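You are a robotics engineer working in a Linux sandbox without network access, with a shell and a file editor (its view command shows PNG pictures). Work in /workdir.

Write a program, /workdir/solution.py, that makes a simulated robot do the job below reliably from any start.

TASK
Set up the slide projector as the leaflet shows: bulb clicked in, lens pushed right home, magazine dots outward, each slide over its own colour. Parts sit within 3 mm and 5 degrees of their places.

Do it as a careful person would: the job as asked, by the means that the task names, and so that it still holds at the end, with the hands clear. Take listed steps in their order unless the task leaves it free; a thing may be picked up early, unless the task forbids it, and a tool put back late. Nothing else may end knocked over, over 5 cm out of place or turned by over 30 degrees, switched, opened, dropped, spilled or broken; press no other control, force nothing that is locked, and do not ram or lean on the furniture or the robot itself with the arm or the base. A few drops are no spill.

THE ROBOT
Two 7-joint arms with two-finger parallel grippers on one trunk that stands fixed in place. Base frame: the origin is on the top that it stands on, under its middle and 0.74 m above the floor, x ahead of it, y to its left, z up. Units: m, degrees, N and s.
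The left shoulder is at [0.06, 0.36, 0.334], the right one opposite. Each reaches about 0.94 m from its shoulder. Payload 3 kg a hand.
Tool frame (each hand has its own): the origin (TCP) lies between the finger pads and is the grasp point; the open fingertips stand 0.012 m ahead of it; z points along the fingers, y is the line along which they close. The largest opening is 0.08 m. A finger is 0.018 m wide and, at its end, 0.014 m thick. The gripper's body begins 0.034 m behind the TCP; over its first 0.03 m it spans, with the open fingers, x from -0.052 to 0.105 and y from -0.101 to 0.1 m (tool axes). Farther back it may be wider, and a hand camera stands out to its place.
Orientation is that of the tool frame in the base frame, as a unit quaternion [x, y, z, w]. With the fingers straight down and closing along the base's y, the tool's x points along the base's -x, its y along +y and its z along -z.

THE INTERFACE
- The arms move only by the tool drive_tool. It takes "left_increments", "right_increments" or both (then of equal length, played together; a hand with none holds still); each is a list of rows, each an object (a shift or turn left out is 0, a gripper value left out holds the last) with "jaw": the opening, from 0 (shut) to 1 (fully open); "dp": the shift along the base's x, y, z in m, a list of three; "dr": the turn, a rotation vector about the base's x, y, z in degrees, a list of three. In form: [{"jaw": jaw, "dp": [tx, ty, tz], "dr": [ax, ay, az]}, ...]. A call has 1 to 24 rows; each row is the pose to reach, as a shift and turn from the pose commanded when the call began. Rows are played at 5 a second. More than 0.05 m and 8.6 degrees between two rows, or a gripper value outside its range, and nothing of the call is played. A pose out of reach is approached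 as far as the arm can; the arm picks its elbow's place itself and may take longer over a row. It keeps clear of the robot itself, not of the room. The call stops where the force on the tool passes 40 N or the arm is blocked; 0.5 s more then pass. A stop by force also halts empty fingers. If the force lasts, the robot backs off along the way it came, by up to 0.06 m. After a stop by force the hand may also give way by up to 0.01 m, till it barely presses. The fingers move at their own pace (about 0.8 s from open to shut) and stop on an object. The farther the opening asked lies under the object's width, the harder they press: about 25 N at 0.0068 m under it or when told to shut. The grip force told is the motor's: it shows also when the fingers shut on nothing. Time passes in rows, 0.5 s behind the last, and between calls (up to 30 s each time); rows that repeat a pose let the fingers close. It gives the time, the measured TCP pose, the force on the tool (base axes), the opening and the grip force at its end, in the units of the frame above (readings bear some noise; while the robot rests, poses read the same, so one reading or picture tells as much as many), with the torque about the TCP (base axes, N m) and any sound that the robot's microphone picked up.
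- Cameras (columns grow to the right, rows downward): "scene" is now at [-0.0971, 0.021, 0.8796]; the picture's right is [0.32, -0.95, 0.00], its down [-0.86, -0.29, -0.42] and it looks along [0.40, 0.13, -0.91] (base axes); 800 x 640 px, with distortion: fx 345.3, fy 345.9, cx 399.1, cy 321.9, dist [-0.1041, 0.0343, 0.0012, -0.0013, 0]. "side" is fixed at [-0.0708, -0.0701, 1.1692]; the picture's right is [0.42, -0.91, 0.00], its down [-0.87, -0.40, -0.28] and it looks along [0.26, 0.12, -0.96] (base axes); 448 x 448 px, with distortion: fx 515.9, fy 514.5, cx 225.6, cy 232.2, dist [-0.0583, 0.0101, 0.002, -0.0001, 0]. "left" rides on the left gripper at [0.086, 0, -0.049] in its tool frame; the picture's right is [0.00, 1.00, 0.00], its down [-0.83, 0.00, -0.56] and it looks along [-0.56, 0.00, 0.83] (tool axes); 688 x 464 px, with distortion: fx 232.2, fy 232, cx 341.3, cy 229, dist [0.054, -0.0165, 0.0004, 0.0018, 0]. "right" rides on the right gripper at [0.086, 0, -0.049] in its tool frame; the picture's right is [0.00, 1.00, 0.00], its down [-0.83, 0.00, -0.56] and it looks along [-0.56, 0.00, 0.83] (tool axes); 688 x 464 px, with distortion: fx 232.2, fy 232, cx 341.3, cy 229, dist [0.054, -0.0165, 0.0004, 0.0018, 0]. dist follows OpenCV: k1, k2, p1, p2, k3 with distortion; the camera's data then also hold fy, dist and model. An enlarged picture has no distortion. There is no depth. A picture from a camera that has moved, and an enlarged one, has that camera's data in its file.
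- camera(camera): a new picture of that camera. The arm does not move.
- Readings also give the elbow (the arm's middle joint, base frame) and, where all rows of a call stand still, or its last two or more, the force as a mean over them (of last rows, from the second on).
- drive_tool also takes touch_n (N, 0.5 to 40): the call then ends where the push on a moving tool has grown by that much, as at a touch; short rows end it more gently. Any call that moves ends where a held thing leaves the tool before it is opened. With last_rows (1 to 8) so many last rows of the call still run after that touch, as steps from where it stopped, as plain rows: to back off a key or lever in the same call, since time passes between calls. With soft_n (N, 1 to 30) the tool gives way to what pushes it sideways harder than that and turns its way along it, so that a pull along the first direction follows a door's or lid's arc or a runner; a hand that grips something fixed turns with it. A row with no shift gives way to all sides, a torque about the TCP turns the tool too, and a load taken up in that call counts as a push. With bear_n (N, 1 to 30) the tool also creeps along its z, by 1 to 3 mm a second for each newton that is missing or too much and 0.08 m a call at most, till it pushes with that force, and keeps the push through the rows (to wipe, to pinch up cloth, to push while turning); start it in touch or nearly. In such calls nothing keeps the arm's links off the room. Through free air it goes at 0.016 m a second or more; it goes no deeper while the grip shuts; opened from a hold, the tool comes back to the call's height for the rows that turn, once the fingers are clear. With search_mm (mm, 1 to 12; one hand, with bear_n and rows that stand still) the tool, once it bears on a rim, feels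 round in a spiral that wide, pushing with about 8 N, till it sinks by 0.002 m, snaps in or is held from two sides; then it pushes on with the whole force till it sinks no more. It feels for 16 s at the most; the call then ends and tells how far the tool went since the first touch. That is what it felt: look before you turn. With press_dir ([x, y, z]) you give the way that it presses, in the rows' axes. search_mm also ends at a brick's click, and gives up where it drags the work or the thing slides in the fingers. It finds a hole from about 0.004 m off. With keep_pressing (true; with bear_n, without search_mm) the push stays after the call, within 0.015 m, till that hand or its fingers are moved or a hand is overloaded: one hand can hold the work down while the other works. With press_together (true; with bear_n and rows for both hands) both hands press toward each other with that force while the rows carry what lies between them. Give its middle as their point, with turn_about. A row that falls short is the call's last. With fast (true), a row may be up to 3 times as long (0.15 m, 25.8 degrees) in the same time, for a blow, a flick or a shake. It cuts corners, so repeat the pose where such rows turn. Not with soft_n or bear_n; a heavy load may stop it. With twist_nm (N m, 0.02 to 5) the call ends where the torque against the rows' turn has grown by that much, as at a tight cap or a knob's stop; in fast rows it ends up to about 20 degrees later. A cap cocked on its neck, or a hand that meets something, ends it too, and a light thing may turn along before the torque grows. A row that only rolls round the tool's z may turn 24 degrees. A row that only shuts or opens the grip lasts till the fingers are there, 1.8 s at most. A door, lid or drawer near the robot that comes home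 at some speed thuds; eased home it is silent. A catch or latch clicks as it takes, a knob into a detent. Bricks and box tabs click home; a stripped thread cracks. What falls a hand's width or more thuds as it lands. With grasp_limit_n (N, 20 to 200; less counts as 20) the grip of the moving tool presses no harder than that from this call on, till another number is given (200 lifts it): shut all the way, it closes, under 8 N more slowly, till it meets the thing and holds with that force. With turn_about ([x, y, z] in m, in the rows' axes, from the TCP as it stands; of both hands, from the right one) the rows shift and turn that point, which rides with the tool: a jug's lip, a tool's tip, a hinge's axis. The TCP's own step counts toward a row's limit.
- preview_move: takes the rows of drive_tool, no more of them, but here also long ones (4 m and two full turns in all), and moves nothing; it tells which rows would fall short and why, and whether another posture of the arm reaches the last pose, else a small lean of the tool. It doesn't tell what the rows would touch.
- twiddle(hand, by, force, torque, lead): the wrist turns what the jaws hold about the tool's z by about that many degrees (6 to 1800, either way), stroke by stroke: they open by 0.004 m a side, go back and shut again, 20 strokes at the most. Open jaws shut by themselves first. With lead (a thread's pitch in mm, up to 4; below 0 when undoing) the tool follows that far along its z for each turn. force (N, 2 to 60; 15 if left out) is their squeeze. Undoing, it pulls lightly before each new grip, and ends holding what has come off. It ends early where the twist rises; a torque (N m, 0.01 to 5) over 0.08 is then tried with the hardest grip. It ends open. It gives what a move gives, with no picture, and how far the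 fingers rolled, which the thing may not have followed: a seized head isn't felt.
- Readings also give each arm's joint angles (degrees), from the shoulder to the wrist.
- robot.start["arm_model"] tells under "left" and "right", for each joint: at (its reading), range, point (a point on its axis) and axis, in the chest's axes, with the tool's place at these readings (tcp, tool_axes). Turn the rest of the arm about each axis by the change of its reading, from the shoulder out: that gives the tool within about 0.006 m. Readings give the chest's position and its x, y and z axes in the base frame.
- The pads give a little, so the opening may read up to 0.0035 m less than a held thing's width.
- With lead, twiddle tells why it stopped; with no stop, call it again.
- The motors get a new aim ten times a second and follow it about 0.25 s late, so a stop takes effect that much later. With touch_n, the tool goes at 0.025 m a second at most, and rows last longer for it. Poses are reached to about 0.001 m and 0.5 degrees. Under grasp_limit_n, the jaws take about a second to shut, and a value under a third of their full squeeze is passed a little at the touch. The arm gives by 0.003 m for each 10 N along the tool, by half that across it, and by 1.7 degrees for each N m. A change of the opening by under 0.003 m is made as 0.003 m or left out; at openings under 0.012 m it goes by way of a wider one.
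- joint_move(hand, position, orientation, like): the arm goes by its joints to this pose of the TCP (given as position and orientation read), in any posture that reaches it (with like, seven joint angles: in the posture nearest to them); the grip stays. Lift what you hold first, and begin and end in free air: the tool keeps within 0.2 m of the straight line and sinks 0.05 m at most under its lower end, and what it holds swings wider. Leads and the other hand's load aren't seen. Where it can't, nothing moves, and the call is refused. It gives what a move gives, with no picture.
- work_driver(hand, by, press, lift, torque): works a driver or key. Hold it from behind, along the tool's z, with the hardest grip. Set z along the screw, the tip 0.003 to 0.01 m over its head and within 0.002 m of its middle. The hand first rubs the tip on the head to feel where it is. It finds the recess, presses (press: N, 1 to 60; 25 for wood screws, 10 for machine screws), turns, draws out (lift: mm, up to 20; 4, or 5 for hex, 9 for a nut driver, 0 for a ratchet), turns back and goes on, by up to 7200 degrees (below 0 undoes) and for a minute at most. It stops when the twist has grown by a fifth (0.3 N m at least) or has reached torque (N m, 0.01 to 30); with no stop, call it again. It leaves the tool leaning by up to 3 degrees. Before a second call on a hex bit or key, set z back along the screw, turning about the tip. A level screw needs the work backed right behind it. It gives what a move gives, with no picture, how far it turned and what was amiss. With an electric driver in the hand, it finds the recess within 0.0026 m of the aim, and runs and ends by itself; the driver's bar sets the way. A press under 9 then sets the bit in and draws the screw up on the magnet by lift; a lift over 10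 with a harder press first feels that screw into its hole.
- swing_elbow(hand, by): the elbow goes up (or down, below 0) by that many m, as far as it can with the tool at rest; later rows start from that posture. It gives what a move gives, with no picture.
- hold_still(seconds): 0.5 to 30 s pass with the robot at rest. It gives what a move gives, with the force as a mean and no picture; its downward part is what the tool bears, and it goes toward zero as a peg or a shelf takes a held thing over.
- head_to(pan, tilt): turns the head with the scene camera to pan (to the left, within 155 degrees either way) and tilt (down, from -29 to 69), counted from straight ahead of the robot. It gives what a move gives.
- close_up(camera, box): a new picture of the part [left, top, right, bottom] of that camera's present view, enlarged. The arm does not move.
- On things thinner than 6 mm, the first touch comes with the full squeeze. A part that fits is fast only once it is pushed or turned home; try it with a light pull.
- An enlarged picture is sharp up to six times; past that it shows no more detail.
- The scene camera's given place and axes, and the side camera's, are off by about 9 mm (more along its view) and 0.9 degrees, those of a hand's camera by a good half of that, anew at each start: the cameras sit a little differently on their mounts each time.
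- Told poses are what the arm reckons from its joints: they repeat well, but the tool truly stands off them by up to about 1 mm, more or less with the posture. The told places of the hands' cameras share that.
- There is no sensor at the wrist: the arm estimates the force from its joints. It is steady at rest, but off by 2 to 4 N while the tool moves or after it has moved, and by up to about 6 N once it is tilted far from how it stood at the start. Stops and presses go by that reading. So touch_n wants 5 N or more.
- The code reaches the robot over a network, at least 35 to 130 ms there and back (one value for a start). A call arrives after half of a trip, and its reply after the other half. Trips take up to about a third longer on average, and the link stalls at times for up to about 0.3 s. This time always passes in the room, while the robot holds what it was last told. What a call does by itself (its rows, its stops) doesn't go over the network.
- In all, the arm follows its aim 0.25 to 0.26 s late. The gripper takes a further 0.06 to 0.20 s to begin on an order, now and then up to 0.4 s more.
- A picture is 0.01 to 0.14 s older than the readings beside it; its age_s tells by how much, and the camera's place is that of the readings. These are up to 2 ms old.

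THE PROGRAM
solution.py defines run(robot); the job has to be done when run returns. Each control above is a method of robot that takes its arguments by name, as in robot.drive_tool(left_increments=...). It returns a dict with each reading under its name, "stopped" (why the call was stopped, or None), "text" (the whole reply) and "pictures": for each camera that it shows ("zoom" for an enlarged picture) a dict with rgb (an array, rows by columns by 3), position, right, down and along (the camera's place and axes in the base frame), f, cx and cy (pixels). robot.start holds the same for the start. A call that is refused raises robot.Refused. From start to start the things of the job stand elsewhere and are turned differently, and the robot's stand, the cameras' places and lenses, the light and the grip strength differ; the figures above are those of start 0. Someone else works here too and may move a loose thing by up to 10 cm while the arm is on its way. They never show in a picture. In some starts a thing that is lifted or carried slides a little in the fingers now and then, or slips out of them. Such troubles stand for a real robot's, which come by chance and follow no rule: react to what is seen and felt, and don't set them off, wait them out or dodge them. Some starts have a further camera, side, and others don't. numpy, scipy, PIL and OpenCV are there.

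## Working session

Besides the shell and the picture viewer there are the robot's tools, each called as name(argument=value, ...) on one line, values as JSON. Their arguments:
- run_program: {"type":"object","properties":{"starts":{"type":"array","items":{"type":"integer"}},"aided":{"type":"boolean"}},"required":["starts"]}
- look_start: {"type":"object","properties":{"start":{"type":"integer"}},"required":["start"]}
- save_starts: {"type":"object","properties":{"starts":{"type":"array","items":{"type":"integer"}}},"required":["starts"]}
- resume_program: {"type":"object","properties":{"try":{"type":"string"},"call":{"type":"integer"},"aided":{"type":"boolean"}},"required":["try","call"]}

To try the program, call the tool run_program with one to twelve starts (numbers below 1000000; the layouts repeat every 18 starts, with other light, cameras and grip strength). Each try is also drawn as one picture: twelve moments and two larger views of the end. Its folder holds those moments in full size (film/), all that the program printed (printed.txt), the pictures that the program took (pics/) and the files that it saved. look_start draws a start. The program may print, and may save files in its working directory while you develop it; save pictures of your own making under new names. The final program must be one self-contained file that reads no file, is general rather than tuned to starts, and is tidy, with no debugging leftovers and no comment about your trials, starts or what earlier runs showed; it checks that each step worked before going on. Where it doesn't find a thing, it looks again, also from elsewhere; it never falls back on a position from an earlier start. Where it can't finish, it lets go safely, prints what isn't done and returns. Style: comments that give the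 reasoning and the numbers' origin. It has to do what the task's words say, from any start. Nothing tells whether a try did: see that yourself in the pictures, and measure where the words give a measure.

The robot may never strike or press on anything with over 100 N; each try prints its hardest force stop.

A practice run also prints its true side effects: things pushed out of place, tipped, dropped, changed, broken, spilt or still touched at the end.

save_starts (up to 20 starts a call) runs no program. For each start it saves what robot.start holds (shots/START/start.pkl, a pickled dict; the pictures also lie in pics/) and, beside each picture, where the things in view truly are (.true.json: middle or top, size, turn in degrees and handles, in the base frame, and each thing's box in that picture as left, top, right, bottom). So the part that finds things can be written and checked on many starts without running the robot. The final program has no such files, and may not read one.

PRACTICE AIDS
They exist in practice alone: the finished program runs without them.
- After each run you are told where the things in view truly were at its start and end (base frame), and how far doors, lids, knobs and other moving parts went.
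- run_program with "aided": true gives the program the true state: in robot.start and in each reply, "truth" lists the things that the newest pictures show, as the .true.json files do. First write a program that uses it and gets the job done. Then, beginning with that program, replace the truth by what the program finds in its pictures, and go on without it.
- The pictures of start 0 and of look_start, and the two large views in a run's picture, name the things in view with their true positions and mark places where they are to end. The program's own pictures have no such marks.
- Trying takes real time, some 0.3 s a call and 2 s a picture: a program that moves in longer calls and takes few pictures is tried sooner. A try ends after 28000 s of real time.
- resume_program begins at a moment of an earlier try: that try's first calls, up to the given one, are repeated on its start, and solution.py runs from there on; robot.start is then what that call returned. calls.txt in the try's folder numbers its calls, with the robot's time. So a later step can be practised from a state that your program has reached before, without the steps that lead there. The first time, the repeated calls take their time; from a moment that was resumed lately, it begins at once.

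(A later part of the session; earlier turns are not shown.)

```bash
cd /workdir && cat src/edges.py src/search.py
```

```text
# ---------------------------------------------------------------- fitting a part's edges to pictures
class Shape:
    """A part as the camera sees it: points on its edges, and convex solids that hide what lies behind.

    Each point has the edge's direction, the normals of the two faces that meet there, a radius if the edge
    is rounded, and a tone. A rounded edge, and a cylinder's flank, show only as an outline. The tone says
    how the part differs from whatever lies beyond its outline (see Shot.channels); 0 stands for unknown.
    Its spots are points that show a colour from whichever side. All sizes are given in mm.
    """

    def __init__(self, spacing=2.0):
        self.spacing, self.rows, self.solids, self.spots, self.key = spacing, [], [], {}, None

    def paint(self, colour, *limits):
        """Spots all through a box; "not red" marks where the red has to end. The first box is what to look for."""
        ranges = [np.linspace(a, b, min(int(abs(b - a) / 6) + 1, 5)) for a, b in zip(limits[::2], limits[1::2])]
        spots = np.array(list(itertools.product(*ranges))) / 1000
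        self.spots[colour] = np.vstack([self.spots.get(colour, spots[:0]), spots])
        self.key = self.key or (colour, spots.mean(0))

    def edge(self, points, along, normal1, normal2, radius=0.0, tone=(0, 0, 0), outline=False, printed=False):
        points = np.atleast_2d(points) / 1000
        for side in (1, -1) if radius else (0,):
            columns = [along, normal1, normal2, tone, [radius / 1000, side, outline, printed]]
            self.rows.append(np.hstack([points] + [np.broadcast_to(c, (len(points), np.shape(c)[-1])) for c in columns]))

    def line(self, a, b, *args, **kwargs):
        a, b = np.array(a, float), np.array(b, float)
        n = max(1, int(round(np.linalg.norm(b - a) / self.spacing)))
        self.edge(a + (np.arange(n)[:, None] + 0.5) / n * (b - a), unit(b - a), *args, **kwargs)

    def solid(self, corners):
        planes = ConvexHull(np.array(corners, float) / 1000).equations
        self.solids.append(np.unique(planes.round(7), axis=0))

    def block(self, x0, x1, y0, y1, z0, z1, radius=0.0, edges=True, **kwargs):
        low, high = np.minimum([x0, y0, z0], [x1, y1, z1]), np.maximum([x0, y0, z0], [x1, y1, z1])
        middle, half = (low + high) / 2, (high - low) / 2 - radius
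        self.solid([middle + s * (half + radius * axis) for s in SIGNS for axis in np.eye(3)])
        for i, j, k in ((0, 1, 2), (1, 2, 0), (2, 0, 1)) if edges else ():
            for s in SIGNS[SIGNS[:, i] < 0]:
                n1, n2 = np.eye(3)[j] * s[j], np.eye(3)[k] * s[k]
                a = middle + s * half
                self.line(a, a + 2 * half * np.eye(3)[i], n1, n2, radius, **kwargs)

    def bar(self, section, start, end, axes, ends=True, **kwargs):
        """A convex section (a, b) drawn out from start to end; axes names the axes of a, b and the length."""
        A = np.eye(3)[["xyz".index(c) for c in axes]]
        section = np.array(section, float)
        self.solid([np.append(p, c) @ A for p in section for c in (start, end)])
        sides = np.roll(section, -1, 0) - section
        normals = unit(sides[:, ::-1] * [1, -1])
        normals *= np.sign((normals * (section - section.mean(0))).sum(1))[:, None]
        normals = np.column_stack([normals, np.zeros(len(section))]) @ A
        for i, p in enumerate(section):
            self.line(np.append(p, start) @ A, np.append(p, end) @ A, normals[i - 1], normals[i], **kwargs)
            for c, way in ((start, np.sign(start - end)), (end, np.sign(end - start))) if ends else ():
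                self.line(np.append(p, c) @ A, np.append(p + sides[i], c) @ A, normals[i], way * A[2], **kwargs)

    def ring(self, centre, axis, r, at, normal1, normal2, radius=0.0, **kwargs):
        """A circular edge about an axis; the normals are (outward, along the axis)."""
        u, v, w = np.roll(np.eye(3), -"xyz".index(axis) - 1, 0)
        angle = np.linspace(0, 2 * np.pi, max(8, int(2 * np.pi * r / self.spacing)), endpoint=False)[:, None]
        out = np.cos(angle) * u + np.sin(angle) * v
        n1, n2 = (unit(n[0] * out + n[1] * w) for n in (normal1, normal2))
        self.edge(centre + at * w + r * out, np.cross(w, out), n1, n2, radius, **kwargs)
        return centre + at * w + r * out

    def drum(self, centre, axis, r, start, end, rims=(True, True), flanks=True, hides=True, **kwargs):
        u, v, w = np.roll(np.eye(3), -"xyz".index(axis) - 1, 0)
        centre = np.array(centre, float)
        if hides:
            self.solid([centre + c * w + r * (np.cos(a) * u + np.sin(a) * v)
                        for a in np.arange(16) * np.pi / 8 for c in (start, end)])
        if flanks:
            self.line(centre + start * w, centre + end * w, [0, 0, 0], [0, 0, 0], r, **kwargs)
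        for shown, at, way in zip(rims, (start, end), (-1, 1)):
            if shown:
                self.ring(centre, axis, r, at, (1, 0), (0, way), **kwargs)

    def seen_from(self, eye):
        """Edge points as seen from eye, their directions, outward normals and tones, and which of them show."""
        rows = np.vstack(self.rows)
        points, along, n1, n2, tone = (rows[:, i:i + 3] for i in range(0, 15, 3))
        radius, side, outline, printed = rows[:, 15:].T
        view = eye - points
        across = view - (view * along).sum(1)[:, None] * along
        distance = np.maximum(np.linalg.norm(across, axis=1), 1e-6)
        across /= distance[:, None]
        lean = np.minimum(radius / distance, 1)[:, None]
        out = lean * across + np.sqrt(1 - lean ** 2) * side[:, None] * np.cross(along, across)
        front1, front2 = (n1 * view).sum(1) > 0, (n2 * view).sum(1) > 0
        rounded = radius > 0
        shows = np.where(rounded, ((out * n1).sum(1) >= 0) & ((out * n2).sum(1) >= 0),
                         np.where(outline > 0, front1 != front2, front1 | front2))
        shows &= distance > 0.25 * np.linalg.norm(view, axis=1)  # an edge seen end-on tells nothing
        shows &= (printed == 0) | ((n1 * unit(view)).sum(1) > 0.3)  # nor does print on a face seen edge-on
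        points = points + radius[:, None] * out
        shows[shows] = ~hidden(points[shows], eye, self.solids)
        tone = tone * (rounded | (front1 != front2))[:, None]
        return points, along, np.where(rounded[:, None], out, n1 + n2), tone, shows


def hidden(points, eye, solids, skin=0.0003):
    """Which points have a convex solid between them and the eye; a solid's skin doesn't hide."""
    out = np.zeros(len(points), bool)
    for planes in solids:
        here = points @ planes[:, :3].T + planes[:, 3] + skin
        there = planes[:, :3] @ eye + planes[:, 3] + skin
        with np.errstate(divide="ignore", invalid="ignore"):
            cross = here / (here - there)
        enter = np.where(here > 0, np.where(there > 0, 2, cross), 0).max(1)
        leave = np.where((there > 0) & (here <= 0), cross, 1).min(1)
        out |= enter < leave
    return out


def box_solids(boxes):
    """Boxes as convex solids."""
    return [np.column_stack([n, -n @ T[:3, 3] - np.tile(half, 2)])
            for T, half in boxes for n in [np.vstack([T[:3, :3].T, -T[:3, :3].T])]]


def told_pose(picture):
    return squared(pose(picture["position"], np.array([picture["right"], picture["down"], picture["along"]]).T))


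class Shot:
    """An enlarged picture (these have no distortion) and where it was taken from."""

    def __init__(self, picture, T):
        self.pose = T
        self.rgb = np.asarray(picture["rgb"])
        self.f, self.centre = picture["f"], np.array([picture["cx"], picture["cy"]])
        self.size = np.array(self.rgb.shape[1::-1])
        self.boxes, self.balls = [], np.zeros((0, 4))  # the robot's own parts, which may be in the way
        r, g, b = np.moveaxis(np.log(cv2.GaussianBlur(self.rgb.astype(np.float32), (0, 0), 0.8) + 30), -1, 0)
        # Brightness, warmth and greenness. Shade changes only the first, so the two others weigh more.
        self.channels = np.dstack([(r + g + b) / 3, (r - b) * 1.2, (g - (r + b) / 2) * 1.5])

    @property
    def eye(self):
        return self.pose[:3, 3]

    def project(self, points):
        local = ((points - self.eye).reshape(-1, 3) @ self.pose[:3, :3]).reshape(np.shape(points))
        return local[..., :2] / np.maximum(local[..., 2:], 1e-4) * self.f + self.centre

    def rays(self, pixels):
        xy = (np.asarray(pixels, float) - self.centre) / self.f
        return np.concatenate([xy, np.ones_like(xy[..., :1])], -1) @ self.pose[:3, :3].T

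    def on_level(self, pixels, z):
        """Where the pixels' rays meet the level z."""
        rays = self.rays(pixels)
        return self.eye + rays * ((z - self.eye[2]) / np.minimum(rays[..., 2], -1e-3))[..., None]

    def sees(self, points, screens=(), border=4):
        pixels = self.project(points)
        ok = ((pixels > border) & (pixels < self.size - 1 - border)).all(1)
        ok[ok] = ~hidden(points[ok], self.eye, box_solids(self.boxes) + list(screens))
        if len(self.balls):
            way = points - self.eye
            to_ball = self.balls[:, :3] - self.eye
            s = np.clip(way @ to_ball.T / (way ** 2).sum(1)[:, None], 0, 1)
            miss = np.linalg.norm(s[..., None] * way[:, None] - to_ball, axis=-1)
            ok &= (miss > self.balls[:, 3]).all(1)
        return ok

    def sample(self, image, pixels):
        flat = pixels.reshape(-1, pixels.shape[-2], 2).astype(np.float32)
        values = cv2.remap(image, flat[..., 0], flat[..., 1], cv2.INTER_LINEAR, borderMode=cv2.BORDER_REPLICATE)
        return values.reshape(pixels.shape[:-1] + image.shape[2:])


class Marks:
    """For each visible edge point of a posed shape: the picture's best edges across it, within `reach` (m)."""

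    def __init__(self, shape, T, shot, reach, screens=(), most=900):
        points, along, outward, tone, shows = shape.seen_from(apply(inv(T), shot.eye))
        self.expected = shows.sum()
        shows[shows] = shot.sees(apply(T, points[shows]), screens)
        self.index = np.nonzero(shows)[0]
        if len(self.index) > most:
            self.index = self.index[np.linspace(0, len(self.index) - 1, most).astype(int)]
        self.shot, self.points, self.share = shot, points[self.index], shows.sum() / max(self.expected, 1)
        along, outward, tone = along[self.index], outward[self.index], tone[self.index]
        self.pixels = shot.project(apply(T, self.points))
        if not len(self.index):
            return
        tangent = unit(shot.project(apply(T, self.points + 1e-4 * along)) - self.pixels + 1e-12)
        self.normal = tangent[:, ::-1] * [1, -1]
        beyond = shot.project(apply(T, self.points + 1e-4 * outward)) - self.pixels
        self.normal *= np.where((beyond * self.normal).sum(1) < 0, -1, 1)[:, None]
        self.scale = shot.f / np.median(apply(inv(shot.pose) @ T, self.points)[:, 2])  # pixels for a metre
        n = int(np.ceil(max(reach * self.scale, 3))) + 2
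        across = self.pixels[:, None] + np.arange(-n, n + 1)[:, None] * self.normal[:, None]
        profile = np.mean([shot.sample(shot.channels, across + s * tangent[:, None]) for s in range(-4, 5, 2)], 0)
        step = profile[:, :-2] - profile[:, 2:]
        slope = np.linalg.norm(step, axis=-1)
        left, middle, right = slope[:, :-2], slope[:, 1:-1], slope[:, 2:]
        # Any clear edge counts about the same; a step of 0.06 (a few grey levels) counts half.
        strength = np.where((middle > left) & (middle >= right), middle ** 2 / (middle ** 2 + 0.06 ** 2), 0)
        strength *= np.where((step[:, 1:-1] * tone[:, None]).sum(-1) < 0, 0.1, 1)
        offset = np.arange(-n + 2, n - 1) + 0.5 * (left - right) / np.minimum(left - 2 * middle + right, -1e-9)
        best = np.argsort(-strength, 1)[:, :6]
        self.strength = np.take_along_axis(strength, best, 1)
        self.offset = np.where(self.strength > 0, np.take_along_axis(offset, best, 1), 1e3)

    def shifts(self, T):
        """How far each point moves across its edge, in pixels, if the part stands at T."""
        return ((self.shot.project(apply(T, self.points)) - self.pixels) * self.normal).sum(1)

    def slopes(self, T, axes):
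        """The points' shifts for each metre along, and radian about, these axes (a pose in the shape's frame)."""
        return np.stack([self.shifts(T @ axes @ twist(d * 1e-6) @ inv(axes)) * 1e6 for d in np.eye(6)], 1)

    def width(self, blur):
        return max(blur * self.scale, 0.8)

    def agreement(self, shifts, blur):
        """For each point and edge, 0 to 1: how well that edge of the picture lies within about `blur` (m) of it."""
        return self.strength / (1 + ((self.offset - shifts[:, None]) / self.width(blur)) ** 2) ** 2

    def scores(self, moves, slopes, blur):
        """The summed agreement for many moves at once, from some 200 of the points."""
        every = len(self.index) // 200 + 1
        shifts = np.float32(moves @ slopes[::every].T / self.width(blur))
        best = np.zeros_like(shifts)
        for strength, offset in zip(np.float32(self.strength[::every].T), np.float32(self.offset[::every].T / self.width(blur))):
            np.maximum(best, strength / np.square(1 + np.square(offset - shifts)), out=best)
        return best.mean(1) * len(self.index)


def fit(shape, T, shots, spread, reach, screens=(), axes=None, blur=0.00025, seed=0):
    """Move a shape until its edges lie on the pictures' edges.

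    spread is how far the true pose may be from T, in m and degrees, along and about the given axes (a pose;
    the base's axes through the shape's origin if left out); reach is how far the edges are sought. Gives the
    pose, the share of the visible edge points that found an edge there, and the share that was in view.
    """
    spread = np.append(spread[:3], np.radians(spread[3:])) + 1e-7
    prior = pose(T[:3, 3]) if axes is None else axes
    axes = inv(T) @ prior
    rng = np.random.default_rng(seed)

    def departure(T):
        D = inv(prior) @ T @ axes
        return np.append(D[:3, 3], Rotation.from_matrix(D[:3, :3]).as_rotvec())

    for stage in range(4):
        marks = [m for m in (Marks(shape, T, s, reach, screens) for s in shots) if len(m.index) >= 8]
        if not marks:
            return T, 0.0, 0.0
        slopes = [m.slopes(T, axes) for m in marks]
        count = sum(len(m.index) for m in marks)
        move, start = np.zeros(6), departure(T)
        if stage == 0 and reach > 0.001:
            # Parallel edges make false fits, so try many poses at once and close in on the best few.
            leverage = np.sqrt(np.mean(np.vstack([(J / m.scale) ** 2 for J, m in zip(slopes, marks)]), 0))
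            step, kept = np.minimum(spread, 0.4 * reach / (leverage + 1e-9)), np.zeros((1, 6))
            for narrow in (1, 0.45, 0.2, 0.1):
                tries = np.vstack([kept, kept[rng.integers(len(kept), size=500)] + rng.normal(size=(500, 6)) * step * narrow])
                score = sum(m.scores(tries, J, max(reach * narrow * 0.25, blur)) for J, m in zip(slopes, marks)) / count
                kept = tries[np.argsort(0.002 * (((tries + start) / spread) ** 2).sum(1) - score)[:12]]
            move = kept[0]
        for width in (2.5, 2, 1.5, 1, 1, 1) if stage < 2 else (1, 1, 1):
            H, g = np.diag(spread ** -2.0), -(move + start) / spread ** 2
            for J, m in zip(slopes, marks):
                shifts = J @ move
                w = m.agreement(shifts, blur * width)
                pull = (w * (m.offset - shifts[:, None])).sum(1) / (w.sum(1) + 1e-9)
                # Neighbouring points err alike, so ten of them count as one measurement.
                w = w.max(1) / m.width(blur) ** 2 * 0.1
                H += (J.T * w) @ J
                g += J.T @ (w * pull)
            move = move + np.linalg.solve(H, g)
        T = squared(T @ axes @ twist(move) @ inv(axes))
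        reach = max(reach / 3, 4 * blur)
    found = sum(m.agreement(J @ move, 2 * blur).max(1).sum() for J, m in zip(slopes, marks)) / count
    return T, found, max(m.share for m in marks)


# ---------------------------------------------------------------- finding things by their colours
WOOD = np.float32([140, 98, 66])  # each picture is balanced so that the table shows this colour
# Brightness, warmth and greenness of each colour in such pictures, and how widely each of them scatters.
PAINTS = {"wood": (4.65, 0.69, 0.02, 0.35, 0.13, 0.05), "pine": (4.95, 0.64, 0.045, 0.18, 0.1, 0.05),
          "hole": (4.1, 0.65, 0.03, 0.35, 0.25, 0.08), "enamel": (4.9, 0.03, 0.04, 0.35, 0.12, 0.06),
          "black": (4.1, 0.17, 0, 0.3, 0.2, 0.06), "steel": (5.15, 0.2, 0.01, 0.55, 0.18, 0.06),
          "glass": (4.67, 0.25, 0.015, 0.45, 0.22, 0.06), "brass": (4.45, 1.08, 0.22, 0.6, 0.35, 0.12),
          "grey": (4.95, 0.26, 0.03, 0.4, 0.13, 0.06), "jade": (4.55, 0.03, 0.37, 0.4, 0.17, 0.13),
          "red": (4.35, 1.2, -0.42, 0.5, 0.35, 0.18), "white": (5.3, 0.23, 0.01, 0.35, 0.15, 0.06),
          "blue": (4.5, -0.6, -0.15, 0.5, 0.4, 0.15), "yellow": (4.8, 1.3, 0.36, 0.5, 0.4, 0.16),
          "green": (4.4, 0.22, 0.5, 0.5, 0.2, 0.18)}
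VIVID = ("red", "blue", "yellow", "green", "brass")  # close to, these look purer still
RIVALS = {"green": "jade", "jade": "green", "white": "grey", "grey": "white"}  # these are easily mistaken
BALL = unit([v for v in itertools.product((-1, 0, 1), repeat=3) if any(v)])  # points all round a unit ball


class Colours:
    """A picture read by its colours. What the robot and the known things cover is blotted out."""

    def __init__(self, shot):
        self.shot, self.maps = shot, {}
        pixels = shot.rgb[::4, ::4].reshape(-1, 3).astype(np.float32)
        r, g, b = np.log(pixels + 5).T
        wood = (r - b > 0.45) & (r - b < 1.2) & (abs(g - (r + b) / 2) < 0.12)
        gain = WOOD / np.median(pixels[wood], 0) if wood.mean() > 0.03 else 1.15
        r, g, b = np.moveaxis(np.log(cv2.GaussianBlur(shot.rgb.astype(np.float32), (0, 0), 0.7) * gain + 12), -1, 0)
        self.channels = np.dstack([(r + g + b) / 3, r - b, g - (r + b) / 2])
        self.glare = np.float32(0.8) * (shot.rgb.min(-1) > 245)  # metal may mirror the lamp
        self.covered = np.zeros(shot.rgb.shape[:2], np.uint8)
        self.uncover()

    def uncover(self):
        """Leave only the robot blotted out."""
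        self.covered[:] = 0
        self.cover(self.shot.boxes + FRAME_BOXES)
        for *centre, radius in self.shot.balls:
            self.blot(centre + 1.15 * radius * BALL, self.covered)

    def blot(self, points, mask):
        """Mark in a mask what lies within the outline of these points."""
        if (apply(inv(self.shot.pose), points)[:, 2] > 0.01).any():
            pixels = np.clip(self.shot.project(points), -2e4, 2e4).astype(np.int32)
            cv2.fillConvexPoly(mask, cv2.convexHull(pixels), 1)
        return mask

    def cover(self, boxes, margin=0.001):
        for T, half in boxes:
            self.blot(apply(T, SIGNS * (half + margin)), self.covered)

    def likeness(self, colour):
        """A map of how well the pixels match a colour, 0 to 1."""
        if colour not in self.maps:
            like = self.nearness(colour)
            if colour in RIVALS:
                like = like * np.minimum(like / self.nearness(RIVALS[colour]), 1)
            self.maps[colour] = np.maximum(like, self.glare) if colour in ("grey", "steel") else like
        return self.maps[colour]

    def nearness(self, colour):
        middle, scatter = np.float32(PAINTS[colour]).reshape(2, 3)
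        hue, channels = middle / scatter * np.float32([0, 1, 1]), self.channels / scatter
        if colour in VIVID:
            channels[..., 1:] /= np.maximum(channels @ hue / (hue @ hue), 1)[..., None]
        return 1 / (1 + np.square(np.square(channels - middle / scatter) @ np.ones(3, np.float32)) / 3)

    def table(self):
        """Two opposite corners of the table, a little inside its edges, from the wide stretches of wood in the picture."""
        wood = cv2.morphologyEx((cv2.blur(self.likeness("wood"), (9, 9)) > 0.4).astype(np.uint8), cv2.MORPH_OPEN, np.ones((35, 35)))
        _, labels, sizes, _ = cv2.connectedComponentsWithStats(wood)
        wood &= (sizes[:, 4] > 0.05 * wood.sum())[labels]
        points = np.vstack([self.shot.on_level(np.argwhere(wood)[::50, ::-1], 0), *FOOT.values()])[:, :2]
        return np.maximum(points.min(0) + 0.025, [-0.03, -0.8]), np.minimum(points.max(0) - 0.025, [0.9, 0.8])

    def plain(self):
        """Where the picture shows wood with no more contrast than its grain has."""
        contrast = cv2.morphologyEx(self.channels[..., 0], cv2.MORPH_GRADIENT, np.ones((7, 7)))
        return (self.likeness("wood") > 0.3) & (contrast < 0.3) & (self.covered == 0)

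    def shown(self, colour, points):
        """For each row of points, how well they show a colour. Where they are covered, that counts a little."""
        column, row = np.moveaxis(np.clip(self.shot.project(points), 0, self.shot.size - 1).round().astype(int), -1, 0)
        likeness = self.likeness(colour.split()[-1])[row, column]
        if colour.startswith("not "):
            return np.where(self.covered[row, column], np.maximum(1 - likeness, 0.7), 1 - likeness).mean(-1)
        return np.where(self.covered[row, column], 0.2 + 0.2 * likeness, likeness).mean(-1)

    def match(self, shape, poses):
        """How well a shape shows its colours at each of these poses."""
        match = np.ones(len(poses))
        for colour, spots in shape.spots.items():
            alive = match > 0.1
            match[alive] *= self.shown(colour, spots @ poses[alive, :3, :3].transpose(0, 2, 1) + poses[alive, None, :3, 3])
        return match

    def explained(self, colour, points):
        """Of the pixels in this colour that lie in or near the outline of these points, the share inside it."""
        shows = (self.likeness(colour) > 0.3) > self.covered
        inside, near = (np.count_nonzero(self.blot(some, np.zeros_like(self.covered)) & shows)
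                        for some in (points, points.mean(0) + 0.045 * BALL))
        return (inside + 10) / (near + 10)

    def candidates(self, shape, stance, area, most=5):
        """The poses in this stance, between these two corners of an area, that match best: (match, pose)."""
        def posed(places):
            poses = np.tile(SAME, (len(places), 1, 1))
            poses[:, :2, 3], poses[:, :3, :3] = places[:, :2], Rotation.from_rotvec(places[:, 2:] * Z).as_matrix()
            return poses @ stance

        colour, key = shape.key[0], apply(stance, shape.key[1])
        size = np.linalg.norm(np.vstack(list(shape.spots.values())), axis=1).max()
        step, yaws = min(size / 10, 0.015), np.radians(np.arange(0, 360, 10))
        seeds = self.shot.on_level(np.argwhere((self.likeness(colour) > 0.4) > self.covered)[:, ::-1], key[2])[:, :2]
        seeds = seeds[((seeds > area[0]) & (seeds < area[1])).all(1)]
        cells, index, counts = np.unique(np.round(seeds / step) @ [1, 1e4], return_inverse=True, return_counts=True)
        if not len(cells):
            return []
        seeds = np.column_stack([np.bincount(index, seeds[:, i]) / counts for i in (0, 1)])
        yaws, seeds = np.tile(yaws, len(seeds)), np.repeat(seeds, len(yaws), 0)
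        c, s = np.cos(yaws), np.sin(yaws)
        places = np.column_stack([seeds[:, 0] - c * key[0] + s * key[1], seeds[:, 1] - s * key[0] - c * key[1], yaws])
        match = np.concatenate([self.match(shape, posed(some)) for some in np.array_split(places, len(places) // 5000 + 1)])
        rng, found = np.random.default_rng(0), []
        while len(found) < most and match.max() > 0.14:
            best = places[np.argmax(match)]
            match[np.linalg.norm(places[:, :2] - best[:2], axis=1) < size / 2] = 0
            for narrow in (1, 0.6, 0.3):
                tries = best + np.vstack([O, rng.normal(size=(150, 3))]) * [step, step, 0.1] * narrow
                matches = self.match(shape, posed(tries))
                best = tries[np.argsort(-matches)[:8]].mean(0)
            found.append((matches.max(), posed(best[None])[0]))
        return found
```

```bash
cd /workdir && cat src/rig.py src/kit.py
```

```text
# ---------------------------------------------------------------- the robot's controls
class Setback(Exception):
    """A step didn't work; the job looks at things anew and goes on from what it finds."""


class Hitch(Setback):
    """A setback that has left the things on the table as they were."""


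class Rig:
    """Moves and pictures in terms of poses."""

    def __init__(self, robot):
        self.robot, self.read = robot, dict(robot.start)
        self.lens = robot.start["pictures"]
        self.mount = {hand: inv(self.tool(hand)) @ told_pose(self.lens[hand]) for hand in OTHER}
        self.head, self.mount["scene"] = told_pose(self.lens["scene"]), np.eye(4)
        self.rested, self.head_aligned = True, False
        self.sounds = []

    def do(self, control, **arguments):
        try:
            reply = getattr(self.robot, control)(**arguments)
        except self.robot.Refused as refusal:
            raise Setback(f"{control} was refused: {refusal}")
        self.read.update(reply)
        self.sounds += re.findall(r"\w+", str(reply.get("heard", "")))
        self.rested = control == "hold_still" or (control == "close_up" and self.rested)
        return reply

    def tool(self, hand):
        rotation = Rotation.from_quat(self.read[hand + "_orientation"]).as_matrix()
        return pose(self.read[hand + "_position"], rotation)

    def angles(self, hand):
        return np.array(self.read[hand + "_joint angles"], float)

    def width(self, hand):
        return self.read[hand + "_width"]

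    def rest(self):
        """Let the arms settle, so that readings and pictures belong together."""
        if not self.rested:
            self.do("hold_still", seconds=0.6)

    def jaws(self, hand, width):
        self.do("drive_tool", **{hand + "_increments": [{"jaw": float(np.clip(width / 0.08, 0, 1))}] * 2})

    @staticmethod
    def rows(start, poses):
        return [{"dp": (T[:3, 3] - start[:3, 3]).tolist(),
                 "dr": Rotation.from_matrix(T[:3, :3] @ start[:3, :3].T).as_rotvec(degrees=True).tolist()} for T in poses]

    def can_reach(self, hand, poses):
        """Whether the arm's own control would take the tool through these poses."""
        reply = self.robot.preview_move(**{hand + "_increments": self.rows(self.tool(hand), poses)})
        return not reply.get(hand + " hand would fall short")

    def glide(self, hand, goals, step=0.02, **options):
        """Move the tool straight through these poses, `step` m a row. Gives why it didn't get there, or None."""
        way = [self.tool(hand)]
        for goal in goals:
            start = way[-1]
            distance, angle = apart(start, goal)
            n = max(1, int(np.ceil(max(distance / step, angle / 4))))
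            way += [between(start, goal, (i + 1) / n) for i in range(n)]
        for first in range(0, len(way) - 1, 24):
            reply = self.do("drive_tool", **{hand + "_increments": self.rows(way[first], way[first + 1:first + 25])}, **options)
            trouble = reply["stopped"] or next((reply[key] for key in reply if "out of reach" in key), None)
            if trouble:
                return trouble
        return None

    def bend(self, hand, angles):
        T = tool_pose(hand, angles)
        return self.do("joint_move", hand=hand, position=T[:3, 3].tolist(), like=angles.tolist(),
                       orientation=Rotation.from_matrix(T[:3, :3]).as_quat().tolist())["stopped"]

    def swing(self, hand, goal):
        """Go to a posture by the joints, in steps short enough to leave the arm no other way."""
        start = self.angles(hand)
        n = max(1, int(np.ceil(np.abs(goal - start).max() / 60)))
        for i in range(n):
            line = start + (goal - start) * np.linspace(i, i + 1, 13)[:, None] / n
            try:
                trouble = self.bend(hand, line[-1])
            except Setback:
                # Close to the robot itself, rows still go where a move by the joints is refused.
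                trouble = self.glide(hand, link_frames(hand, line[1:])[:, 7])
            if trouble and ("force" in trouble or "blocked" in trouble):
                self.bend(hand, line[0])  # it mustn't stay leaning on what it met
            if trouble:
                raise Setback(f"the {hand} arm didn't get there: {trouble}")

    def zoom(self, camera, T, points):
        """An enlarged picture of these points by a camera that stands at T."""
        lens = self.lens[camera]
        local = apply(inv(T), points)
        local[:, 2] = np.maximum(local[:, 2], 0.3 * np.linalg.norm(local, axis=1))
        size = np.array(np.shape(lens["rgb"])[1::-1])
        pixels = np.clip(local[:, :2] / local[:, 2:] * lens["f"] + [lens["cx"], lens["cy"]], 0, size)
        # Past six times there is no more detail.
        half = size / 2 * np.clip((np.ptp(pixels, axis=0) / size).max() * 1.06, 1 / 6, 1)
        middle = np.clip((pixels.min(0) + pixels.max(0)) / 2, half, size - half)
        limits = np.round([*(middle - half), *(middle + half)]).astype(int).tolist()
        return self.do("close_up", camera=camera, box=limits)["pictures"]["zoom"]

    def camera_pose(self, camera):
        """A hand camera's place follows from the tool's reading, which is truer than its told place."""
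        return self.tool(camera) @ self.mount[camera] if camera in OTHER else self.head @ self.mount[camera]

    def framed(self, camera, picture):
        """The picture with its camera's place, and with the parts of the robot that may be in the way."""
        shot = Shot(picture, self.camera_pose(camera))
        for hand in OTHER:
            boxes = hand_boxes(self.width(hand))[len(HAND_BOXES) if hand == camera else 0:]
            shot.boxes += [(T, half + 0.001) for T, half in placed(self.tool(hand), boxes)]
            balls = np.column_stack([arm_balls(link_frames(hand, self.angles(hand)))[0], BALLS[:, 3]])
            shot.balls = np.vstack([shot.balls, balls[BALL_LINK < (4 if hand == camera else 7)]])
        shot.balls = np.vstack([shot.balls, FRAME_BALLS[FRAME_BALLS[:, 2] < 0.7]])
        return shot

    def shot(self, camera, points):
        """An enlarged picture of these points."""
        self.rest()
        return self.framed(camera, self.zoom(camera, self.camera_pose(camera), points))

    def align(self, camera, shape, pictures, T, passes):
        """Find how a camera really sits, from where it shows a part of the robot whose pose is T.

        Each pass has a spread, a reach and a blur. The error is largest along the view, so the fit starts anew
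        from farther and nearer until it finds over half of the edges; a false fit finds a third at most.
        """
        told = inv(T) @ self.camera_pose(camera)
        shots = [Shot(picture, told) for picture in pictures]
        rng = np.random.default_rng(0)
        for attempt in range(30):
            seems = told @ pose(rng.normal(size=3) * passes[0][0][:3] * (attempt > 0)) @ inv(told)
            for spread, reach, blur in passes:
                seems, found, _ = fit(shape, seems, shots, spread, reach, axes=seems @ told, blur=blur)
            if found > 0.55:
                self.mount[camera] = self.mount[camera] @ inv(told) @ inv(seems) @ told
                return True
        return False

    def calibrate(self, hand):
        """Align a hand's camera by the open fingers. It is off by some 5 mm and half a degree."""
        self.rest()
        tool, w = self.tool(hand), self.width(hand) * 500
        pictures = [self.zoom(hand, self.camera_pose(hand), apply(tool, corners([box(-10, 10, side * (w - 6), side * (w + 30), -24, 18)])))
                    for side in (1, -1)]
        return self.align(hand, fingers_shape(w / 500), pictures, tool,
                          [([0.004, 0.004, 0.008, 0.4, 0.4, 0.4], 0.009, 0.00025), ([0.002] * 3 + [0.3] * 3, 0.0008, 0.0001)])

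    def overview(self):
        """The table from the head, at about a pixel for a millimetre, pieced together from four enlarged pictures."""
        self.rest()
        f, size = 900, np.array([1600, 1000])
        whole = np.zeros((size[1], size[0], 3), np.uint8)
        for side in itertools.product((-1, 1), repeat=2):
            rays = np.array([[0, 0, 1], [*(size * side / 2 / f), 1]]) - np.append(side, 0) * [[0.02], [0]]
            picture = self.zoom("scene", np.eye(4), rays)
            k = f / picture["f"]
            warp = np.array([[k, 0, size[0] / 2 - k * picture["cx"]], [0, k, size[1] / 2 - k * picture["cy"]]])
            cv2.warpAffine(np.asarray(picture["rgb"]), warp, tuple(size), whole, borderMode=cv2.BORDER_TRANSPARENT)
        self.head = told_pose(picture)
        picture = {"rgb": whole, "f": f, "cx": size[0] / 2, "cy": size[1] / 2}
        if not self.head_aligned:
            # The head's camera is off by some 9 mm and 0.9 degrees; the arms' feet put that right.
            self.head_aligned = self.align("scene", feet_shape(), [picture], np.eye(4), [
                ([0.008, 0.008, 0.009] + [0.55] * 3, 0.025, 0.0007), ([0.003] * 3 + [0.3] * 3, 0.006, 0.0007)])
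        return self.framed("scene", picture)


# ---------------------------------------------------------------- how each part is held and where it goes
Grip = namedtuple("Grip", "T width cost")  # the tool in the part's frame, and the part's width there
PAD = 0.003  # the pads' middle lies this far ahead of the TCP, and 9 mm behind the fingertips
HAND_EYE = np.array([0.086, 0, -0.049])  # where a hand's camera rides
HALF_TURN = turn("z", 180)
ROUND_ABOUT = [turn("z", angle) for angle in range(0, 360, 12)]
COLOURS = ("red", "white", "blue", "yellow", "green")  # as the leaflet has them, from the projector's back
STEEP = (0, 10, -10, 20, -20, 29, -29, 40, -40, 52, -52)  # the camera meets the table at 30, the rear block at 53


def mm(x=0.0, y=0.0, z=0.0):
    return shift(x / 1000, y / 1000, z / 1000)


def grips(at, closing, approach, width, leans=(0,), cost=0.0, pad=(0, 0)):
    """Grips on this point of a part, either way round, leaning about the closing line.

    The point lies in the pads' middle, or else so many mm off it along the tool's x and z.
    """
    return [Grip(pose(np.array(at) / 1000, np.column_stack([np.cross(y, approach), y, approach]))
                 @ turn("y", lean) @ mm(-pad[0], 0, -pad[1]) @ shift(z=-PAD), width / 1000, cost + (lean / 40) ** 2)
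            for y in (closing, -closing) for lean in leans]


class Part:
    """A thing on the table, with the stances in which it may rest there, the usual one first.

    `least` is the share of its edges that a picture must show: true fits find more, and false ones less.
    `rolls` lists the turns that leave a round part as it was, `alike` those that the edges don't tell. `grips` serve to put a part in, `spare` ones only
    to get it out of a tight place. `seat` is its place in the frame of its `home`, and `entry` gives the offsets
    (mm) by which it gets there, from far to near. `landings` are the poses, relative to the seat, in which it
    may be let go, each with a cost, and `play` is how far (m) the fingers open for that. It may be let go if it
    stops short by no more than `slack` (m).
    """

    def __init__(self, name, shape, boxes, least=0.5, stances=(SAME,), grips=(), spare=(), rolls=(SAME,),
                 alike=(SAME,), home=None, seat=None, entry=(), landings=None, play=0.008, slack=0.003):
        self.name, self.shape, self.boxes, self.least = name, shape, boxes, least
        self.stances, self.rolls, self.alike = list(stances), rolls, alike
        self.leans = []  # further stances, for a fallen part
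        self.jams = [SAME]  # poses, relative to the seat, in which it may stick
        self.grips, self.spare = ([grip._replace(cost=grip.cost + 2.5 * self.blindness(grip.T)) for grip in some if self.clears(grip)]
                                  for some in (grips, spare))
        self.home, self.seat, self.entry, self.play, self.slack = home, seat, entry, play, slack
        self.landings = landings or [(0.0, roll) for roll in rolls]
        self.holder = None  # the hand that holds it, or its home once it is put in
        self.T = None  # its pose, relative to the holder if it has one
        self.grip = None  # by which a hand holds it
        self.level = True  # whether it is known to stand in its usual stance
        self.sure = False  # whether a hand's camera has measured it where it stands
        self.fast = False  # whether it was pushed home
        self.alarms = 0  # how often it has seemed to slip in the present grip
        self.last = None  # where it was last known to be
        self.decoys = []  # places where it seemed to be, but wasn't

    def seats_with(self, grip):
        return any(grip is other for other in self.grips)

    def rests_with(self, grip):
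        """Whether this grip can leave it on the table in its usual stance. If not, it goes from hand to hand."""
        return len(self.rolls) > 1 or grip.T[2, 2] < -0.5

    def edge_on(self):
        return False

    def levelled(self, T):
        """The pose nearest to T in which it stands in its usual stance."""
        stance = max((self.stances[0] @ same for same in (*self.alike, *self.rolls)), key=lambda S: S[2, :3] @ T[2, :3])
        return shift(*T[:2, 3]) @ turn("z", yaw_of(T @ inv(stance))) @ stance

    def blindness(self, hold):
        """From 0 to 1, how nearly the hand's camera sees only a round part's thick end, which doesn't tell how it leans."""
        off_axis = np.degrees(np.arccos(unit(apply(hold, HAND_EYE))[2]))
        return max(1 - off_axis / 22, 0) * (len(self.rolls) > 1)

    def clears(self, grip):
        boxes, halves = stacked(HAND_BOXES)
        return box_gap((grip.T @ boxes)[None], halves, *stacked(self.boxes))[0] > 0.003


class Plate(Part):
    """A slide or glass. It goes in the way round that it stands in its rack, unless that is hard."""

    def __init__(self, name, colour, size, rounding, glass, by_faces, by_edges, **seating):
        thickness, side, self.pitch = size  # the pitch is that of the slots in its rack
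        top, leans = side / 2 - 6, (0, 15, -15, 30, -30)  # the fingers' shanks then stay above its neighbours
        holds = grips((0, 0, top), X, -Z, thickness, leans, by_faces) + grips((0, 0, top - 4), Y, -Z, side, leans, by_edges)
        holds += grips((0, 0, -top), X, Z, thickness, (0,), by_faces + 2)
        spare = []
        for way in (1, -1):
            for slant in np.radians((-12, 0, 12, 24, 36, 48, 60, 72)):
                holds += grips((0, way * top, top), X, -np.cos(slant) * Z - np.sin(slant) * way * Y, thickness, (0,), by_faces + 2)
            # If it lies flat, the fingertips take its edges just clear of the table.
            for closing in (Y, Z):
                spare += grips((way * (10 - thickness / 2), 0, 0), closing, -way * X, side, (0,), 6)
        # In its rack it stands 4 mm above the table.
        stances = [mm(z=side / 2 + 4), mm(z=thickness / 2) @ turn("y", 90)]
        super().__init__(name, plate_shape(colour, thickness, side, rounding, glass),
                         [box(-thickness / 2, thickness / 2, -side / 2, side / 2, -side / 2, side / 2)], 0.5, stances, holds, spare,
                         alike=[flip @ turn("x", angle) for flip in (SAME, HALF_TURN) for angle in range(0, 360, 90 if glass else 180)],
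                         landings=[(0.0, SAME), (6.0, HALF_TURN)], play=0.005, slack=0.004, **seating)
        self.leans = [mm(z=side / 2 * np.cos(np.radians(lean)) + 4) @ turn("y", lean) for lean in (30, 60)]
        self.leans += [mm(z=side / 2 + 11) @ turn("x", swing) for swing in (20, 45)]  # dropped back askew into its rack
        self.jams += [mm(z=10) @ turn("x", swing) for swing in (20, -20, 45, -45, 70, -70)]

    def seats_with(self, grip):
        return True

    def rests_with(self, grip):
        return False

    def edge_on(self):
        """Whether a hand holds it by its faces."""
        return self.holder in OTHER and abs(self.T[1, 0]) > 0.9


def make_kit():
    """All the things by name, the easiest to tell first, and the parts in the leaflet's order."""
    projector = Part("projector", projector_shape(), PROJECTOR_BOXES, 0.33)
    bulb = Part("bulb", bulb_shape(), [box(-14, 14, -14, 14, -17.6, 28.5), box(-8, 8, -8, 8, -28.5, -17.6)], 0.42,
                stances=[mm(z=14) @ turn("y", -90), mm(z=36.6)], rolls=ROUND_ABOUT,
                grips=grips((0, 0, 14), Y, -Z, 28) + grips((2, 0, 5), Y, -X, 28, (0, 12, -12, 25, -25, 45, -45), 1)
                + grips((4, 0, 12), Y, -X, 28, (52, -52), 2),
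                spare=[grip for z, width, cost in ((16, 28, 3), (-5, 28, 3), (-17, 25, 5))
                       for grip in grips((3, 0, z), Y, -X, width, STEEP, cost)]
                + [grip for x in (0, 5, -5) for grip in grips(O, Z, -X, 57, (0,), 3, (x, 5))],
                home=projector, seat=mm(SOCKET_X, AXIS_Y, 87.3), entry=[(0, 0, 45), (0, 0, 16)])
    condenser, heat_filter = (
        Plate(name, colour, (thickness, 52, 44), 0.8, 20, 2, 0, home=projector, seat=mm(x, AXIS_Y, AXIS_Z), entry=[(0, 0, 68), (0, 0, 31)])
        for name, colour, thickness, x in (("condenser", "grey", 10, CONDENSER_X), ("heat filter", "jade", 5, FILTER_X)))
    cover = Part("cover", cover_shape(), [box(-62, 62, -40, 40, 0, 78), box(-25, 25, -7, 7, 78, 96)],
                 stances=[SAME, mm(z=40) @ turn("x", 90), mm(z=62) @ turn("y", 90)],
                 grips=grips((0, 0, 89), Y, -Z, 14) + grips((0, 0, 92), Y, -Z, 14, (15, -15, 30, -30), 0.5)
                 + grips((0, 0, 89), X, -Z, 50, (0,), 1.5), spare=grips((0, 0, 92), X, -Z, 50, (15, -15, 30, -30), 3),
                 home=projector, seat=mm(-55, AXIS_Y, 50), entry=[(0, 0, 90), (0, 0, 74)], landings=[(0.0, SAME), (0.0, HALF_TURN)])
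    lens = Part("lens", lens_shape(), [box(-18, 18, -18, 18, -36, 4), box(-23, 23, -23, 23, 4, 36)], 0.46,
                stances=[mm(z=23) @ turn("y", -90)], rolls=ROUND_ABOUT,
                grips=grips((2, 0, 21), Y, -X, 46, (0, 15, -15, 30, -30, 45, -45)),
                spare=grips((2, 0, -15), Y, -X, 36, STEEP, 3) + grips((2, 0, 0), Z, -X, 72, (0,), 4),
                home=projector, seat=mm(74, AXIS_Y, AXIS_Z) @ turn("y", 90), entry=[(48, 0, 45), (48, 0, 0), (44, 0, 0)])
    lens.leans = [mm(z=36), mm(z=36) @ turn("x", 180)]
    # The cover stands in the way of the hand's body, so the magazine lands on its outer edge, leaning outward.
    magazine = Part("magazine", magazine_shape(), [box(-59, 59, -29, 29, 0, 28)], 0.4,
                    stances=[SAME, mm(z=28) @ turn("x", 180), mm(z=29) @ turn("x", 90), mm(z=59) @ turn("y", 90)],
                    grips=grips((33, 0, 24), Y, -Z, 58, (0, 10, -10)) + grips((-25, 0, 22), Y, -Z, 58, (0, 25, -25), 3),
                    spare=[grip for x in (0, 30, -30) for grip in grips((x, 0, 20), Y, -Z, 58, (0, 20, -20, 40, -40), 3)]
                    + [grip._replace(T=turn("x", lean) @ mm(0, 24 * np.sin(np.radians(lean))) @ grip.T) for lean in (8, -8)
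                       for x in (33, -33) for grip in grips((x, 0, 24), Y, -Z, 58, (0,), 6)]
                    + [grip for x in (22, -22) for grip in grips((x, 0, 8), Y, Z, 58, (0, 20, -20), 6)
                       + grips((x, 19, 14), Z, -Y, 28, (0, 20, -20), 6) + grips((x, -19, 14), Z, Y, 28, (0, 20, -20), 6)],
                    alike=(SAME, HALF_TURN), home=projector, seat=mm(0, TRAY_Y, 50), entry=[(0, 0, 60), (0, 0, 15)], play=0.009,
                    landings=[(lean / 8, mm(0, -28.6) @ turn("x", lean) @ mm(0, 29)) for lean in (7, 9, 11)])
    red, white, blue, yellow, green = slides = [
        Plate(colour + " slide", colour, (3, 50, 36), 1, 0, 0, 6, home=magazine, seat=mm(PITCH * (k - 2), 0, 29), entry=[(0, 0, 70), (0, 0, 29)])
        for k, colour in enumerate(COLOURS)]
    slope = np.degrees(np.arctan2(265, 148.5))
    leaflet = Part("leaflet", leaflet_shape(), placed(mm(0, -96.5) @ turn("x", slope), [box(-210, 210, 0, 304, -25, 3)])
                   + [box(-210, 210, -40, 100, 0, 95), box(-210, 210, 10, 100, 0, 190), box(-210, 210, 45, 100, 0, 268)])
    block = Part("lamp block", block_shape(), [box(-30, 30, -30, 30, 0, 19)])
    things = [leaflet, projector, cover, magazine, lens, red, blue, yellow, green, heat_filter, white, condenser, bulb, block]
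    return {part.name: part for part in things}, [bulb, condenser, heat_filter, cover, lens, magazine, *slides]
```

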